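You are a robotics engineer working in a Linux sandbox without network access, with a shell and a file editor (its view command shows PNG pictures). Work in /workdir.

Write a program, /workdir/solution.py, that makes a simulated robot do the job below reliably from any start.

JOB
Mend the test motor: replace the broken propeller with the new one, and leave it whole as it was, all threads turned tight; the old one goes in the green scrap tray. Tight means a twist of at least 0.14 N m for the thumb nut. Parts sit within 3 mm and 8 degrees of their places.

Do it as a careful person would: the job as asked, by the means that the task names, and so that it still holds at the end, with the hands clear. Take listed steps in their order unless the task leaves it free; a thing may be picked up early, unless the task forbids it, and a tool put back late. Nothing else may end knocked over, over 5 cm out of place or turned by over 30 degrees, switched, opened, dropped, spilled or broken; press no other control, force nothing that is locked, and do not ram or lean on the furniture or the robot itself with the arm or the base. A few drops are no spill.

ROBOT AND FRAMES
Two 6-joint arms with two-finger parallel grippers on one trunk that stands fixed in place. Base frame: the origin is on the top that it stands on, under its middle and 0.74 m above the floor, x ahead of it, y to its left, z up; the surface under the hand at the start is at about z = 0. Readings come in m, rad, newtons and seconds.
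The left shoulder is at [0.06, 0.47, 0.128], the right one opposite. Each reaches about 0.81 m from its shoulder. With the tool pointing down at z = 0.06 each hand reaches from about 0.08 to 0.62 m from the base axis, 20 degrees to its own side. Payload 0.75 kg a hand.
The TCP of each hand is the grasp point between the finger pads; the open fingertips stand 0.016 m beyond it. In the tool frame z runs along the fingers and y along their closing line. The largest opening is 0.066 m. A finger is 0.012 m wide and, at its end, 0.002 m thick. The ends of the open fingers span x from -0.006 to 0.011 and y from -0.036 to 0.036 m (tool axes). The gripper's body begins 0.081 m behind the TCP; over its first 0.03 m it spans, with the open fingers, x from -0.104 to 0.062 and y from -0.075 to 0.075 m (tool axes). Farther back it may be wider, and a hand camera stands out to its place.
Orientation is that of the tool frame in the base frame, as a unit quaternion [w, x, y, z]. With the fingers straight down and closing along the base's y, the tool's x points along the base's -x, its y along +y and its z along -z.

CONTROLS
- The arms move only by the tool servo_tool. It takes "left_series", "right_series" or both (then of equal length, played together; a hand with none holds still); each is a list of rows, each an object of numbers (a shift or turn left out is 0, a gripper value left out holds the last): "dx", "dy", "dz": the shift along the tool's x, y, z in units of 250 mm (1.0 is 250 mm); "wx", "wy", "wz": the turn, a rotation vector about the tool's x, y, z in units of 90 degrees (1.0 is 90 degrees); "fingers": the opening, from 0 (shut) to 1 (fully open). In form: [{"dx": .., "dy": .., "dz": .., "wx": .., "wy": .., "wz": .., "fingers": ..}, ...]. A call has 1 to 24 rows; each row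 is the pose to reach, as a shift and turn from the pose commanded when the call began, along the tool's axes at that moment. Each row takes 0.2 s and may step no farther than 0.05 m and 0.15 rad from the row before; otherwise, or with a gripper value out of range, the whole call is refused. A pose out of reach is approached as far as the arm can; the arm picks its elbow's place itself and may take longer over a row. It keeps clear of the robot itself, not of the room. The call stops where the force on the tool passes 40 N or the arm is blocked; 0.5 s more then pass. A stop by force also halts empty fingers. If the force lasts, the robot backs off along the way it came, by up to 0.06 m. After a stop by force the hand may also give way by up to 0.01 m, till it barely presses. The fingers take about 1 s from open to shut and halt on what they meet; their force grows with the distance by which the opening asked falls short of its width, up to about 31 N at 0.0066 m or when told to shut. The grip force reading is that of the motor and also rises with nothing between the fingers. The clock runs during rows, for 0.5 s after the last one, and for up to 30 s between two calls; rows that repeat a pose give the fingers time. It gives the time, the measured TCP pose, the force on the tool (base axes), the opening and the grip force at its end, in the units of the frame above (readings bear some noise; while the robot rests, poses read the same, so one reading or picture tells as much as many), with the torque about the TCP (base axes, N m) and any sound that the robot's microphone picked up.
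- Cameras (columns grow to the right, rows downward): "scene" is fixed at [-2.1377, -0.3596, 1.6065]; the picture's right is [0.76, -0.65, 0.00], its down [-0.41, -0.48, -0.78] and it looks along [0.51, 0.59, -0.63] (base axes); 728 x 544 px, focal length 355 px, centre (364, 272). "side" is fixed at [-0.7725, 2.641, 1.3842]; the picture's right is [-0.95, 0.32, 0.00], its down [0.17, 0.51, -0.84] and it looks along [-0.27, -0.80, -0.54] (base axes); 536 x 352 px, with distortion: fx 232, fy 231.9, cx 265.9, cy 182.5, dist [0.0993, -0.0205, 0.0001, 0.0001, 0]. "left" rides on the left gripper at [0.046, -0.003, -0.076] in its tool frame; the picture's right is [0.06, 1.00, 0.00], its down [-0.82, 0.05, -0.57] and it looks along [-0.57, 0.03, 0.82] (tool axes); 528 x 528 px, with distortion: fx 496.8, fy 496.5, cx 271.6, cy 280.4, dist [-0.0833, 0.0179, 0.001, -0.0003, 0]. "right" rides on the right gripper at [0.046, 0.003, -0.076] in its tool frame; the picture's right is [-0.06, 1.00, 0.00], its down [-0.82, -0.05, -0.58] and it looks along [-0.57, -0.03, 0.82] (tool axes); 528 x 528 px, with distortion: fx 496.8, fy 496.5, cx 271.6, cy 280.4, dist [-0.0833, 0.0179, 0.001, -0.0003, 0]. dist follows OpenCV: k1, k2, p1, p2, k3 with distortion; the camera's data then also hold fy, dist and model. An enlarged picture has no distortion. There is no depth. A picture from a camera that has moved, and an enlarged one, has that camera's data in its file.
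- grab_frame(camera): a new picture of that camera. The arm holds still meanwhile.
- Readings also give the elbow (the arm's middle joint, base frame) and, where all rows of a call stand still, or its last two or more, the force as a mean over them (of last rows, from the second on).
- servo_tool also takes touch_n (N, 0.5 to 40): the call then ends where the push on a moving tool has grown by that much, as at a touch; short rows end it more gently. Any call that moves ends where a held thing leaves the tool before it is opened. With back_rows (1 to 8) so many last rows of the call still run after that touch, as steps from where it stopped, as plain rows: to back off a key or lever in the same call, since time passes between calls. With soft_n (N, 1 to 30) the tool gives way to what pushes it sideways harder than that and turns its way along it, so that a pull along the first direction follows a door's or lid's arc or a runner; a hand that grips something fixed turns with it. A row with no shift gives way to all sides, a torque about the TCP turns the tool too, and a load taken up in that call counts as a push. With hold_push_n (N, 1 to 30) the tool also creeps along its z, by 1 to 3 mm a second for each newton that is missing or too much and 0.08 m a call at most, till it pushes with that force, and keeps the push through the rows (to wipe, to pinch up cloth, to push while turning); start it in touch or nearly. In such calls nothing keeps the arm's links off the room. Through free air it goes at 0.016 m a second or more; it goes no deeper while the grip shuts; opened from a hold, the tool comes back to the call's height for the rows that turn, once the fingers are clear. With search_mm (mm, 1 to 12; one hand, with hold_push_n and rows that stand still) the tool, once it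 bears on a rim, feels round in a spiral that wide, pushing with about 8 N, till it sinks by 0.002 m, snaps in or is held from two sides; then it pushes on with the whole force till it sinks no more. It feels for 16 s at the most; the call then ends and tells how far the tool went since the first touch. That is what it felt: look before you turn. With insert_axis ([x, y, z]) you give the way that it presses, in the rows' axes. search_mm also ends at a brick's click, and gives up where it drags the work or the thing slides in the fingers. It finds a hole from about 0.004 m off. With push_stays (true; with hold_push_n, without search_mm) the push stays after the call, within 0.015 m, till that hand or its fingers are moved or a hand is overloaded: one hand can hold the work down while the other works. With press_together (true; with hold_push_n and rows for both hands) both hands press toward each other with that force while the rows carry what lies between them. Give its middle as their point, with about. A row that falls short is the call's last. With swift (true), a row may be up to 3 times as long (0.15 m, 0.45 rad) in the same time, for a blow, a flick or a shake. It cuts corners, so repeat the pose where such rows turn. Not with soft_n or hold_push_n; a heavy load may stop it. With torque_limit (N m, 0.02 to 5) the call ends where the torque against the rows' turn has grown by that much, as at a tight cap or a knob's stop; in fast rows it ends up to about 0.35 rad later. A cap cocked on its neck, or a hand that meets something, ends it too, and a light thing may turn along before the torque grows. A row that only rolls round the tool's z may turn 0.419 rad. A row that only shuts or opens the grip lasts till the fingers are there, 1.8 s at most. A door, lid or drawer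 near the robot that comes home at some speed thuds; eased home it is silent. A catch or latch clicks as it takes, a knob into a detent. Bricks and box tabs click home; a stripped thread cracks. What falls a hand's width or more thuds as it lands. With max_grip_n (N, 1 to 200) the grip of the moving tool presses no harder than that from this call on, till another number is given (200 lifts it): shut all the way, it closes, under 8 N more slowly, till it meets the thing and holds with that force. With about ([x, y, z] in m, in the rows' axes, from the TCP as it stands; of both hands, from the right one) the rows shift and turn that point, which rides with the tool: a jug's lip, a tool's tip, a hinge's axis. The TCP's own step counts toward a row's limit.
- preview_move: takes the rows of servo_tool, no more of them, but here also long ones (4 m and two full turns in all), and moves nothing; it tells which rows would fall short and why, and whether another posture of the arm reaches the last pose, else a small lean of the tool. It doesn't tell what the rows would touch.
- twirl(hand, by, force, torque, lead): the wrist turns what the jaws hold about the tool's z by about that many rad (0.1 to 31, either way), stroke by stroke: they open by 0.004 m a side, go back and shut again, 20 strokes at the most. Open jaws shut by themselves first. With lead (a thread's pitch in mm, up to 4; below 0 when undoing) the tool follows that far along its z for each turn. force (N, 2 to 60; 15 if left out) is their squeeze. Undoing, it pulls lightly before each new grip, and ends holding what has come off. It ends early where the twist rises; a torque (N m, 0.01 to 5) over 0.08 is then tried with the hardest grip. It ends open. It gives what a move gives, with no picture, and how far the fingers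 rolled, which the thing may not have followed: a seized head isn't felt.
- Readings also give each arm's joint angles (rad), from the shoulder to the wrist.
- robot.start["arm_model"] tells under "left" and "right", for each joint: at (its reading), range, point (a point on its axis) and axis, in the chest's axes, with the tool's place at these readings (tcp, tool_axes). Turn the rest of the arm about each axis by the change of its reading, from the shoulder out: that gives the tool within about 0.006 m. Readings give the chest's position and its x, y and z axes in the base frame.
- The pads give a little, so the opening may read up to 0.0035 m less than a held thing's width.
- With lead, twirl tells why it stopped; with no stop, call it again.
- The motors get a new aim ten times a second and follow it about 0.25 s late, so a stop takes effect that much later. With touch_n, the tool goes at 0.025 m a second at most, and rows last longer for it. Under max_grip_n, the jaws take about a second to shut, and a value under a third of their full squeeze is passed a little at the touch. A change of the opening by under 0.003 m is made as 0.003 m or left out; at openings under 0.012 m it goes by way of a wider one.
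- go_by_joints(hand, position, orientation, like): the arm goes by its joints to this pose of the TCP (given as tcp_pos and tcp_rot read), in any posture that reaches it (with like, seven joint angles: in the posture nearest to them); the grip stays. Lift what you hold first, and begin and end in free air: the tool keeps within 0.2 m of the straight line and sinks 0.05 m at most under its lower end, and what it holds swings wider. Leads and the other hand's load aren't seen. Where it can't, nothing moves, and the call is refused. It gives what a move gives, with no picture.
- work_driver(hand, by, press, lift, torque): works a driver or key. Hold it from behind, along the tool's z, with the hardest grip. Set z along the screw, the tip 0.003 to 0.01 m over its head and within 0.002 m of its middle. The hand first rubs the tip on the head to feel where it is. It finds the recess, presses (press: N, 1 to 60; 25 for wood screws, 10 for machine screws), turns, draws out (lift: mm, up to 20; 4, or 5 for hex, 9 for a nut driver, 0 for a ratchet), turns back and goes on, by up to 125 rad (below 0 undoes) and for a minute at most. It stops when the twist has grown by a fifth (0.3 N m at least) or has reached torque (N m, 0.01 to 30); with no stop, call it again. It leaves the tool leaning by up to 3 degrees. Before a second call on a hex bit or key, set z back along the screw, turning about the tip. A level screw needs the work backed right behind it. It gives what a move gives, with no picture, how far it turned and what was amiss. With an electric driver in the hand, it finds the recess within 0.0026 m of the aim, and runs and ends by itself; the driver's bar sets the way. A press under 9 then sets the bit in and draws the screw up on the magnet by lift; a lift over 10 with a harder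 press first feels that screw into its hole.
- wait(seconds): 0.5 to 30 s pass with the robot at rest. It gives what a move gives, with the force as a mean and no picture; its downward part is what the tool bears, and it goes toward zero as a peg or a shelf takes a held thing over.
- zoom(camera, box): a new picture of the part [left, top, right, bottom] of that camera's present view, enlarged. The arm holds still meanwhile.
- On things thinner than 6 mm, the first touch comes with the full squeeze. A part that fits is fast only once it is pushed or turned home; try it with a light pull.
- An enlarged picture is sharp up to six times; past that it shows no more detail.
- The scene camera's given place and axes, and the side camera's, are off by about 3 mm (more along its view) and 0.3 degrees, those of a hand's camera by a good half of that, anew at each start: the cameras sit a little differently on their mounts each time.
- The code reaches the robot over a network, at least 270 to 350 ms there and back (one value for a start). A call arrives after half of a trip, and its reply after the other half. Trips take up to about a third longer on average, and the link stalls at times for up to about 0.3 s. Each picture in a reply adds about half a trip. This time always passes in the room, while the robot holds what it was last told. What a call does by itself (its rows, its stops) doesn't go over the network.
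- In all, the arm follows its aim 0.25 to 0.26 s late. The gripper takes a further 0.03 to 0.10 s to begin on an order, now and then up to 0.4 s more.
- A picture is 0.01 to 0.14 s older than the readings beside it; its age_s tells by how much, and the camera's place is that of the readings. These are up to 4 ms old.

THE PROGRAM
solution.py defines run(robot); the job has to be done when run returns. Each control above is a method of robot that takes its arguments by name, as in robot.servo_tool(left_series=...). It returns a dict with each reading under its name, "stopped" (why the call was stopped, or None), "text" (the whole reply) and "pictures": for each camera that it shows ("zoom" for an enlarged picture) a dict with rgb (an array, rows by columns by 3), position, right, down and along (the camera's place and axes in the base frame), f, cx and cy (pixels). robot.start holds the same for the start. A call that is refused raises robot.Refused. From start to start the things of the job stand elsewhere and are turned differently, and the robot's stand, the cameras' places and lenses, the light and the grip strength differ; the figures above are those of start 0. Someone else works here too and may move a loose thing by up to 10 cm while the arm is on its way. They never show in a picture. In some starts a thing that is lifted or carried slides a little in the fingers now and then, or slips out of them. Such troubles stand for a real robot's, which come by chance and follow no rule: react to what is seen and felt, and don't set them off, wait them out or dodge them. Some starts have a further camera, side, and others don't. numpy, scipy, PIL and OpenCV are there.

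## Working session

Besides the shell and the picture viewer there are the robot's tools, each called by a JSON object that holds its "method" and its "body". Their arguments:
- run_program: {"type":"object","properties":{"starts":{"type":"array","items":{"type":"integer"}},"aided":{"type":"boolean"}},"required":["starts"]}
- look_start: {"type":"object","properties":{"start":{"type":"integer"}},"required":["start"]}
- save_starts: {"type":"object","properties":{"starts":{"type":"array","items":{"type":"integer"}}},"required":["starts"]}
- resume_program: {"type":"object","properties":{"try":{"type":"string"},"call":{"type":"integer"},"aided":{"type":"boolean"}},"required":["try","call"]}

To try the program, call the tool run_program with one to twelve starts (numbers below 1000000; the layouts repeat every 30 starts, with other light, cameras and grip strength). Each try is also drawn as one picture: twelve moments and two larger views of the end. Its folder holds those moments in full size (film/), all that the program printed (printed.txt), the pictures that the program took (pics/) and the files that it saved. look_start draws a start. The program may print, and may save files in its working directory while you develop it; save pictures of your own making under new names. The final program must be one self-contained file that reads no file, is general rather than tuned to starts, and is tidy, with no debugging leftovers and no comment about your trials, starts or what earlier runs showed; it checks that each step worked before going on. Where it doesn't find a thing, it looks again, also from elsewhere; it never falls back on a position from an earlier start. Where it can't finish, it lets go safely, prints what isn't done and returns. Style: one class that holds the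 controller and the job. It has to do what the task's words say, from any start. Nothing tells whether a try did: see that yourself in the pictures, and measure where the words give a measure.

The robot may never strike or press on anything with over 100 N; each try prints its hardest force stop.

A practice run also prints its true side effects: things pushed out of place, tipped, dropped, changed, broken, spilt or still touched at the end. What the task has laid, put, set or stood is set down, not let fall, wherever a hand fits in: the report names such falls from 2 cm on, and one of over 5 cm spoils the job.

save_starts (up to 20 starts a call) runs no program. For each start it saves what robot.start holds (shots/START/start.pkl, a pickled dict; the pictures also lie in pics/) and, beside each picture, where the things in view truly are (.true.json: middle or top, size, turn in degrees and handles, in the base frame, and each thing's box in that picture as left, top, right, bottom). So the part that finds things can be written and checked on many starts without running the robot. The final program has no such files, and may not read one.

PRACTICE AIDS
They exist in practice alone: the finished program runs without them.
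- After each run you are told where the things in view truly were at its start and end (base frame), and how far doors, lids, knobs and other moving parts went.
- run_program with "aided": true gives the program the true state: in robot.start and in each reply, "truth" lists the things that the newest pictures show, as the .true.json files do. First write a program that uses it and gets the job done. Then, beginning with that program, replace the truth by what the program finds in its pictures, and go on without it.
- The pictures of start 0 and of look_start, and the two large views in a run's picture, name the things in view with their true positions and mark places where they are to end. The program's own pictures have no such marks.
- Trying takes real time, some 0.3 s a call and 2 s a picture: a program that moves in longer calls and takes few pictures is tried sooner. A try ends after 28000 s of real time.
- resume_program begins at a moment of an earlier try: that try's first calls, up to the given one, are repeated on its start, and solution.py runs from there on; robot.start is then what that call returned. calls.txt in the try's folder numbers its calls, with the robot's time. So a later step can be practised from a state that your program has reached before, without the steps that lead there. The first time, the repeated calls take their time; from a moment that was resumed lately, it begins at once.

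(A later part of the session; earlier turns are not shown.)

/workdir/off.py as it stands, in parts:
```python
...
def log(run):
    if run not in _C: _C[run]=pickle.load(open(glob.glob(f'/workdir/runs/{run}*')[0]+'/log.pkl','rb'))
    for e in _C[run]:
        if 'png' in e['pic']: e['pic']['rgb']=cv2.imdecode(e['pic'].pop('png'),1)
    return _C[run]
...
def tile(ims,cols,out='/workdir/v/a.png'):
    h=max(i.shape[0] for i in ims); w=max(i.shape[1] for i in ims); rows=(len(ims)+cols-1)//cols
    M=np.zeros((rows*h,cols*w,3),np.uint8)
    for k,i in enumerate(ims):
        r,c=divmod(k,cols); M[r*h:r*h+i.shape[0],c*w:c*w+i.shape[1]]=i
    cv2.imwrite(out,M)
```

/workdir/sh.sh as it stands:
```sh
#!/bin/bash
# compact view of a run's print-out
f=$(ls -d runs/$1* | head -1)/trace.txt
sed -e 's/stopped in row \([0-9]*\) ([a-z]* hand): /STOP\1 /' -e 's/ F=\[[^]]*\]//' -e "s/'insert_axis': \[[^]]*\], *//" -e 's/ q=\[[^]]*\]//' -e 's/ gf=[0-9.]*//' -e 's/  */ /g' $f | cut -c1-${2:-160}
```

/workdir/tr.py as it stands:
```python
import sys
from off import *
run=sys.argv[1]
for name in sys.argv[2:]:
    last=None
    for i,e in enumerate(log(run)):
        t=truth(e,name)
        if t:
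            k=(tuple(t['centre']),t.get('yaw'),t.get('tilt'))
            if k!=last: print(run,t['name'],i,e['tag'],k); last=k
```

View /workdir/v/a.png

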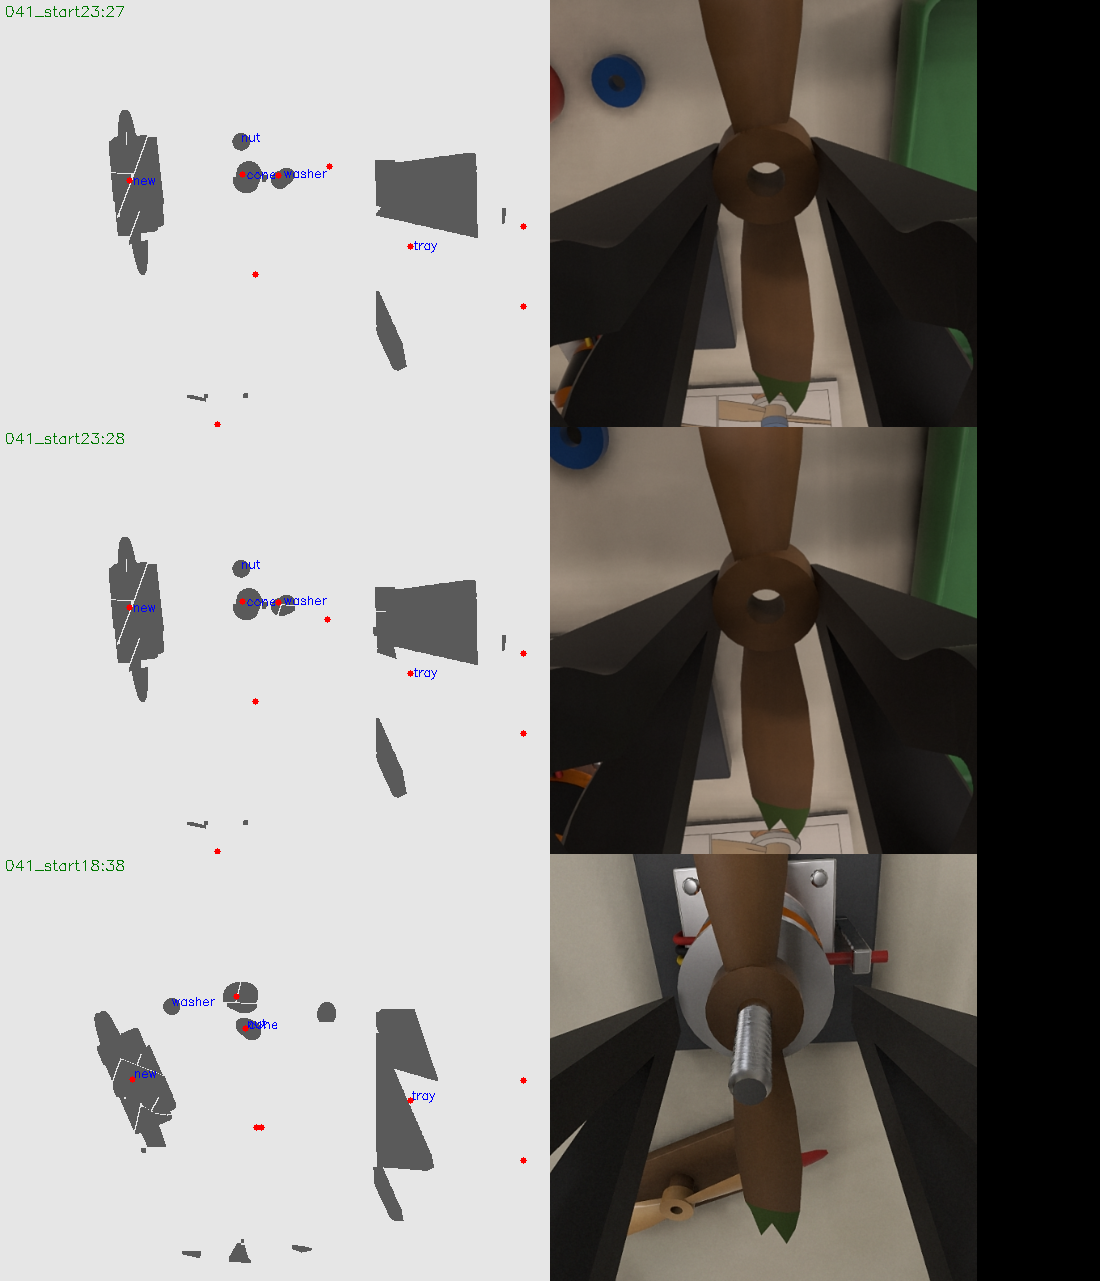

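```bash
cd /workdir; ./sh.sh 041_start19 150 | awk '/DROP old/ && !f {f=1} f' | grep -v "fit_part\|track" | head -22;  ./sh.sh 041_start20 150 | awk '/DROP new/ && !f {f=1} f' | grep -v "track" | sed -n '8,32p'; python3 tr.py 041_start19 broken | tail -3; python3 tr.py 041_start20 'new pr' | tail -3
```

```text
DROP old [-92.14 28.72 217.58] False
#152 [334] servo r2 p=[-92.6 26.5 219. ] r=[ -0.4 -0.1 -47.9] Tz=-0.03 gap=0.0 j7=1.897 
Trouble: the right hand was stopped on its way (injected slip).
#153 [335] servo r2 p=[-92.9 25.7 220.9] r=[ -0.6 -0.2 -47.9] Tz=-0.02 gap=16.0 j7=1.897 
#154 [337] servo l2 p=[-171.2 369.8 271. ] r=[-1. -0.3 -0.3] Tz=-0.02 gap=31.9 j7=0.63 
#155 [340] servo r9 p=[-52.1 3.2 198.2] r=[0.2 0.1 0.3] Tz=-0.05 gap=65.7 j7=0.962 
#156 look 40
 ON SHAFT old None
#157 [343] servo r8 p=[-164.3 25. 201.1] r=[-0. -0.4 0.4] Tz=0.06 gap=65.7 j7=1.19 
#158 look 41
 find_part old 70 78 way 0 62 52
#159 [347] servo r12 p=[-107.5 -208.6 250.4] r=[1. 0.5 0.1] Tz=-0.02 gap=65.7 j7=0.738 
#160 [352] servo l17 p=[-164.9 2.3 206.4] r=[-0.2 -0.3 -0.3] Tz=-0.09 gap=31.9 j7=1.169 
#161 look 42
 find_part old 66 70 way 0 62 53
#162 [357] servo l17 p=[-127.4 58.5 92.7] r=[-18.4 -29.7 -62.4] Tz=0.01 gap=44.8 j7=-0.021 
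#163 [359] servo l6 p=[-113.1 23.6 48.5] r=[-19.8 -30.8 -62.5] Tz=0.0 gap=44.8 j7=-0.044 
#164 look 43
#165 [362] servo l6 p=[-124.1 56.6 96.7] r=[-19.3 -30.9 -62. ] Tz=0.01 gap=44.8 j7=-0.031 
Trouble: the broken propeller is not where it was.
#166 [364] servo l2 p=[-124.4 57. 97. ] r=[-19.3 -30.8 -62.3] Tz=-0.06 gap=61.2 j7=-0.033 
#167 [367] servo l11 p=[-126.1 56. 221.5] r=[ -0.1 -0.1 -64.5] Tz=0.06 gap=61.2 j7=-0.059 
 fit_part new 3 52
 fit_part new 5 41
 fit_part new 5 41
 fit_part new 1 42
 fit_part new 8 40
 fit_part new 10 40
 ON SHAFT new None
#199 [417] servo r5 p=[-117.7 -23. 200.9] r=[-0.1 -0.2 0. ] Tz=0.03 gap=65.8 j7=1.094 
#200 look 53
 tips 15 0
 find_part new 68 78 way 0 60 44
#201 [424] servo r24 p=[-103.4 -76.9 219.7] r=[ -0.2 -0.7 148.5] Tz=-0.06 gap=44.8 j7=-1.588 
#202 [427] servo r9 p=[-103.6 -83.8 100.5] r=[-51.7 2.3 166.8] Tz=0.05 gap=44.8 j7=-1.414 
#203 [429] servo r6 p=[-65.1 -89.9 50.6] r=[-51.7 2.4 166.5] Tz=0.01 gap=44.8 j7=-1.367 
#204 look 54
 tips 0 0
 find_part new 68 70 way 0 66 58
#205 [432] servo r5 {'touch_n': 12} p=[-52.6 -84.5 34.5] r=[-52.1 1.9 166.3] Tz=0.06 gap=45.1 j7=-1.344 STOP5 the force on the tool changed by as much
#206 look 55
 fit_part new 69 71
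#207 [434] servo r3 p=[-52. -84.5 34. ] r=[-52.3 1.6 166.4] Tz=0.09 gap=44.0 j7=-1.342 
#208 [436] servo r2 p=[-49.6 -85.5 34.7] r=[-51.2 2.4 167.2] Tz=0.01 gap=44.8 j7=-1.386 
#209 [437] servo r2 p=[-45.7 -90.8 34.8] r=[-51.4 3.3 166.7] Tz=0.19 gap=45.1 j7=-1.381 
#210 [439] servo r2 {'max_grip_n': 200} p=[ -36.1 -107.1 28.9] r=[-50. 6. 164.6] Tz=-0.03 gap=0.0 j7=-1.375 
#211 [442] servo r9 p=[-103.1 -84.9 95.1] r=[-51.4 4.7 167.1] Tz=0.01 gap=0.0 j7=-1.421 
041_start19 broken propeller 0 3 ((0.39, -0.033, 0.119), -90.0, 0)
041_start19 broken propeller 12 37 ((0.391, -0.034, 0.119), -91.0, 0)
041_start19 broken propeller 40 156 ((0.288, -0.034, 0.006), -66.0, 0)
041_start20 new propeller 0 3 ((0.375, -0.203, 0.03), 15.0, 0)
041_start20 new propeller 52 198 ((0.351, -0.131, 0.006), -6.0, 180)
```

```bash
cd /workdir; ./sh.sh 041_start22 150 | awk '/DROP new/ && !f {f=1} f' | grep -v "track" | sed -n '10,42p'; python3 tr.py 041_start22 'new pr' broken| tail -16
```

```text
 fit_part new 3 42
 fit_part new 4 43
 fit_part new 3 42
 fit_part new 6 42
 fit_part new 6 42
 ON SHAFT new None
#205 [412] servo r12 p=[ -86.4 -187.1 197.5] r=[ 0.2 0.1 -0.3] Tz=-0.08 gap=66.0 j7=0.709 
#206 look 56
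 tips 9 0
 find_part new 68 78 way 0 50 42
#207 [417] servo r14 p=[ -5.7 -120.3 57.9] r=[ 0.1 -0.6 19.9] Tz=0.02 gap=45.0 j7=0.342 
#208 look 57
 tips 9 0
 find_part new 62 66 way 2 46 48
#209 [420] servo r5 {'touch_n': 12} p=[ -7.1 -118.9 24.8] r=[-5.8 5.5 19.3] Tz=0.07 gap=45.0 j7=0.375 
#210 look 58
 fit_part new 63 68
#211 [422] servo r2 p=[ -8.4 -119.9 20.2] r=[-5.7 5.4 19.3] Tz=-0.04 gap=45.0 j7=0.375 
#212 [424] servo r2 {'max_grip_n': 200} p=[ -8. -120.5 19.1] r=[-5.9 5.4 19.4] Tz=0.03 gap=21.9 j7=0.375 
#213 [425] servo r4 p=[ -5.9 -118.3 45. ] r=[-6.1 5.8 19.3] Tz=0.01 gap=21.9 j7=0.374 
#214 [430] servo r16 p=[-117.7 -131.9 314. ] r=[ 0.3 -0.5 0.5] Tz=0.06 gap=21.9 j7=0.866 
#215 [432] servo l9 p=[-114. 236.3 309.3] r=[ 0.7 0.5 -0.5] Tz=-0.09 gap=65.8 j7=0.803 
#216 [436] servo r14 p=[-58. 15.2 306. ] r=[89.2 0.1 -0.1] Tz=-0.04 gap=21.9 j7=-0.567 
#217 [440] servo l14 p=[-116.8 141.9 309.8] r=[-89.6 -0.5 -0.6] Tz=0.03 gap=65.8 j7=-0.611 
#218 look 59
 fit_part new 77 78
 offered [ 5.35 6.22 -4.06] [-1.09 3.63 1.53]
#219 [443] servo l6 p=[-107.2 83.8 301.5] r=[-91. 4.3 -1. ] Tz=-0.12 gap=65.8 j7=-0.628 
#220 look 60
 fit_part new 76 78
 offered [-0.46 0.93 -0.55] [0.03 0.12 0.04]
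#221 [445] servo l3 p=[-106.9 59.9 303.7] r=[-91.1 4.2 -1.6] Tz=-0.04 gap=65.8 j7=-0.632 
#222 look 61
041_start22 new propeller 55 204 ((0.38, -0.165, 0.007), 19.0, 175)
041_start22 new propeller 59 218 ((0.334, -0.016, 0.302), -4.0, 91)
041_start22 new propeller 60 220 ((0.333, -0.016, 0.301), -4.0, 91)
041_start22 new propeller 62 235 ((0.33, -0.015, 0.309), -1.0, 92)
041_start22 new propeller 64 239 ((0.33, -0.015, 0.308), -1.0, 92)
041_start22 new propeller 65 249 ((0.322, -0.011, 0.011), 83.0, 90)
041_start22 broken propeller 0 3 ((0.39, -0.033, 0.119), -90.0, 0)
041_start22 broken propeller 12 44 ((0.391, -0.034, 0.119), -91.0, 0)
041_start22 broken propeller 27 113 ((0.215, 0.065, 0.15), 0.0, 2)
041_start22 broken propeller 28 121 ((0.214, 0.064, 0.006), 0.0, 0)
041_start22 broken propeller 30 125 ((0.272, 0.091, 0.006), -2.0, 0)
041_start22 broken propeller 31 129 ((0.282, 0.094, 0.006), -3.0, 0)
041_start22 broken propeller 36 146 ((0.247, 0.178, 0.029), 1.0, 22)
041_start22 broken propeller 48 176 ((0.174, 0.295, 0.249), -1.0, 1)
041_start22 broken propeller 49 178 ((0.341, 0.188, 0.123), 1.0, 1)
041_start22 broken propeller 50 185 ((0.343, 0.187, 0.01), 1.0, 0)
```

```bash
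cd /workdir; ./sh.sh 041_start22 150 | awk '/^#222/ && !f {f=1} f' | grep -v "track\|fit_part" | sed -n '1,26p'; cat > two.py <<'EOF'
import sys
from off import *
ims=[]
for a in sys.argv[2:]:
    run,i=a.split(':'); im=log(run)[int(i)]['pic']['rgb'][:,:,::-1]; im=cv2.resize((255*(im/np.percentile(im,99)).clip(0,1)**.8).astype(np.uint8),None,fx=.75,fy=.75,interpolation=cv2.INTER_AREA)
    cv2.putText(im,a,(4,16),0,0.5,(0,255,255),1); ims.append(im)
tile(ims,int(sys.argv[1]))
EOF
python3 two.py 4 041_start22:61 041_start22:65 041_start22:66 041_start19:42 041_start19:43 041_start20:53 041_start20:55 041_start21:8
```

```text
#222 look 61
 offered [-0.33 0.56 0.35] [-0.1 -0.33 0.06]
#223 [447] servo l3 p=[-108.7 40.4 303.6] r=[-91.1 4.3 -1.6] Tz=-0.07 gap=65.8 j7=-0.635 
#224 [449] servo l2 {'max_grip_n': 200} p=[-108.4 39.4 303.7] r=[-91.1 3.8 -1.8] Tz=-0.04 gap=16.9 j7=-0.646 
#225 [451] servo l2 p=[-108.5 39.2 303.7] r=[-91.1 3.5 -2. ] Tz=0.08 gap=66.0 j7=-0.651 
#226 [453] servo l4 p=[-102. 100.1 306. ] r=[-91.6 3.5 -2. ] Tz=0.09 gap=66.0 j7=-0.627 
#227 [455] servo r4 p=[-58.8 -44.4 306.6] r=[90. 0. -0.2] Tz=-0.11 gap=22.1 j7=-0.576 
#228 [459] servo r14 p=[-116.2 -130.6 310.6] r=[-0.2 0.2 -0.1] Tz=0.09 gap=22.1 j7=0.873 
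#229 [462] servo l14 p=[-115.7 238.3 308.1] r=[-0. 0. -0.1] Tz=-0.12 gap=66.0 j7=0.812 
Trouble: the fingers missed the new propeller.
#230 [465] servo l9 p=[-175.3 360.5 272.6] r=[-0.6 -0.7 0.3] Tz=0.08 gap=66.0 j7=0.681 
#231 [467] servo r3 p=[-114.6 -128. 307.4] r=[-0.1 0.1 -0. ] Tz=-0.05 gap=22.1 j7=0.874 
#232 [470] servo l9 p=[-117.7 242.7 308. ] r=[ 0.4 0.6 -0.2] Tz=-0.08 gap=66.0 j7=0.805 
#233 [473] servo r14 p=[-60.1 16.3 313.3] r=[89.4 -0.1 0.6] Tz=-0.04 gap=22.1 j7=-0.553 
#234 [477] servo l14 p=[-114.4 138.9 309.6] r=[-89.4 0.1 -0.3] Tz=-0.01 gap=66.0 j7=-0.6 
#235 look 62
 offered [ 2.4 -1.77 -3.49] [-2.36 0.66 0.29]
#236 [480] servo l6 p=[-114. 83. 307.3] r=[-92.6 0.4 0. ] Tz=-0.09 gap=66.0 j7=-0.724 
#237 look 63
 offered [-0.64 1.21 -0.01] [-0. 0.04 -0.01]
#238 [482] servo l3 p=[-113.5 56.8 308.9] r=[-92.2 0.8 -0.3] Tz=-0.09 gap=66.0 j7=-0.717 
#239 look 64
 offered [-0.48 0.78 0.16] [ 0.03 -0.2 0.09]
#240 [484] servo l2 p=[-115. 38.1 309.1] r=[-92.4 0.8 -0.4] Tz=-0.08 gap=66.0 j7=-0.728 
#241 [486] servo l2 {'max_grip_n': 200} p=[-113.8 37. 309.8] r=[-92.6 0.8 -0.1] Tz=-0.05 gap=20.6 j7=-0.73 
#242 [487] servo r2 p=[-60. 17.1 310.6] r=[89.8 -0.1 0.4] Tz=-0.11 gap=59.7 j7=-0.572 STOP1 the held thing left the tool; the commanded pose is now th
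```

View /workdir/v/a.png

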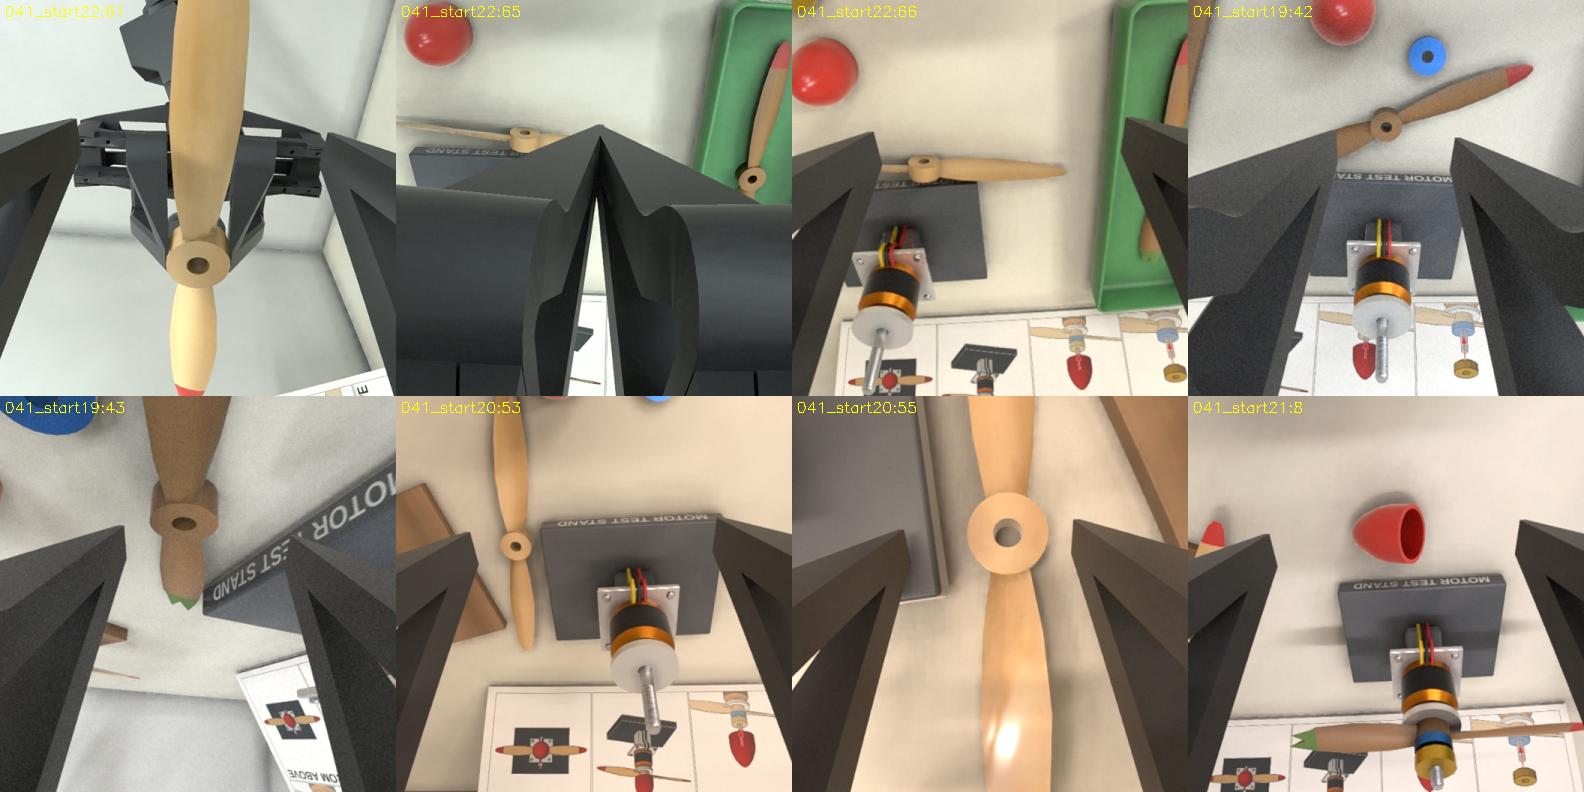

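```bash
cd /workdir; for r in $(grep -l "held thing left" runs/0[34]*/trace.txt); do d=$(basename $(dirname $r)); ./sh.sh $d 200 | awk -v d=$d '/max_grip_n/ {g=$1" "$2} /^#.*held thing left/ {print d, "grip at", g, "|", $1,$2,$3,$4,$5,$6,$7,$8, ($0 ~ /thud/ ? "thud":"")}'; done; for n in nut washer cone propeller; do python3 tr.py 038_start6 "$n" | awk '{print}' | grep -v "0.39, -0.04" | cut -c12-90 | head -8; done
```

```text
031_start13 grip at #184 [405] | #185 [407] servo r4 p=[-203.6 -26.8 46.2] r=[ 
032_start6 grip at #91 [184] | #93 [189] servo r20 p=[-51.7 -19. 216.5] r=[ 
032_start6 grip at #258 [594] | #260 [598] servo r16 p=[-198. -17.4 199.7] r=[-0. thud
033_start5 grip at #73 [148] | #73 [148] servo r15 {'max_grip_n': 200} p=[-17.5 9.8 
035_start1 grip at #17 [31] | #20 [37] servo r1 p=[ 2.9 -0.7 198.3] 
038_start17 grip at #59 [132] | #63 [145] servo r13 p=[-162.7 -19.4 221.1] r=[ thud
038_start6 grip at #84 [175] | #89 [187] servo r3 p=[-239.1 -80.4 76. ] 
038_start6 grip at #101 [210] | #105 [221] servo r6 p=[-144.4 -69.5 79. ] thud
041_start19 grip at #93 [208] | #102 [230] servo l5 p=[-169.9 90.9 79.2] r=[-0.1 
041_start20 grip at #112 [244] | #116 [252] servo r3 p=[ 0.8 -1.5 191.3] 
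041_start22 grip at #241 [486] | #242 [487] servo r2 p=[-60. 17.1 310.6] r=[89.8 
thumb nut 19 67 ((0.196, -0.057, 0.208), 102.0, 1)
thumb nut 23 87 ((0.187, -0.057, 0.006), 102.0, 0)
thumb nut 62 255 ((0.337, -0.041, 0.187), 102.0, 2)
thumb nut 63 257 ((0.391, -0.037, 0.175), 103.0, 1)
prop washer 23 87 ((0.153, -0.123, 0.205), 0.0, 2)
prop washer 25 95 ((0.147, -0.121, 0.004), 0.0, 0)
prop washer 28 104 ((0.253, -0.116, 0.204), 90.0, 2)
prop washer 30 111 ((0.247, -0.112, 0.004), 90.0, 0)
prop washer 33 120 ((0.202, -0.137, 0.206), 149.0, 1)
prop washer 46 169 ((0.196, -0.136, 0.004), 147.0, 0)
prop washer 56 227 ((0.337, -0.041, 0.184), 145.0, 2)
prop washer 57 229 ((0.391, -0.039, 0.169), 57.0, 0)
spinner cone 7 21 ((0.251, -0.058, 0.223), -90.0, 1)
spinner cone 8 28 ((0.244, -0.056, 0.026), -90.0, 0)
spinner cone 77 307 ((0.338, -0.039, 0.207), -90.0, 1)
spinner cone 78 309 ((0.389, -0.041, 0.197), -90.0, 1)
new propeller 0 3 ((0.3, -0.197, 0.03), 11.0, 0)
new propeller 49 178 ((0.339, -0.04, 0.186), -1.0, 0)
new propeller 50 180 ((0.39, -0.038, 0.174), -90.0, 0)
new propeller 51 203 ((0.39, -0.038, 0.175), -89.0, 0)
```

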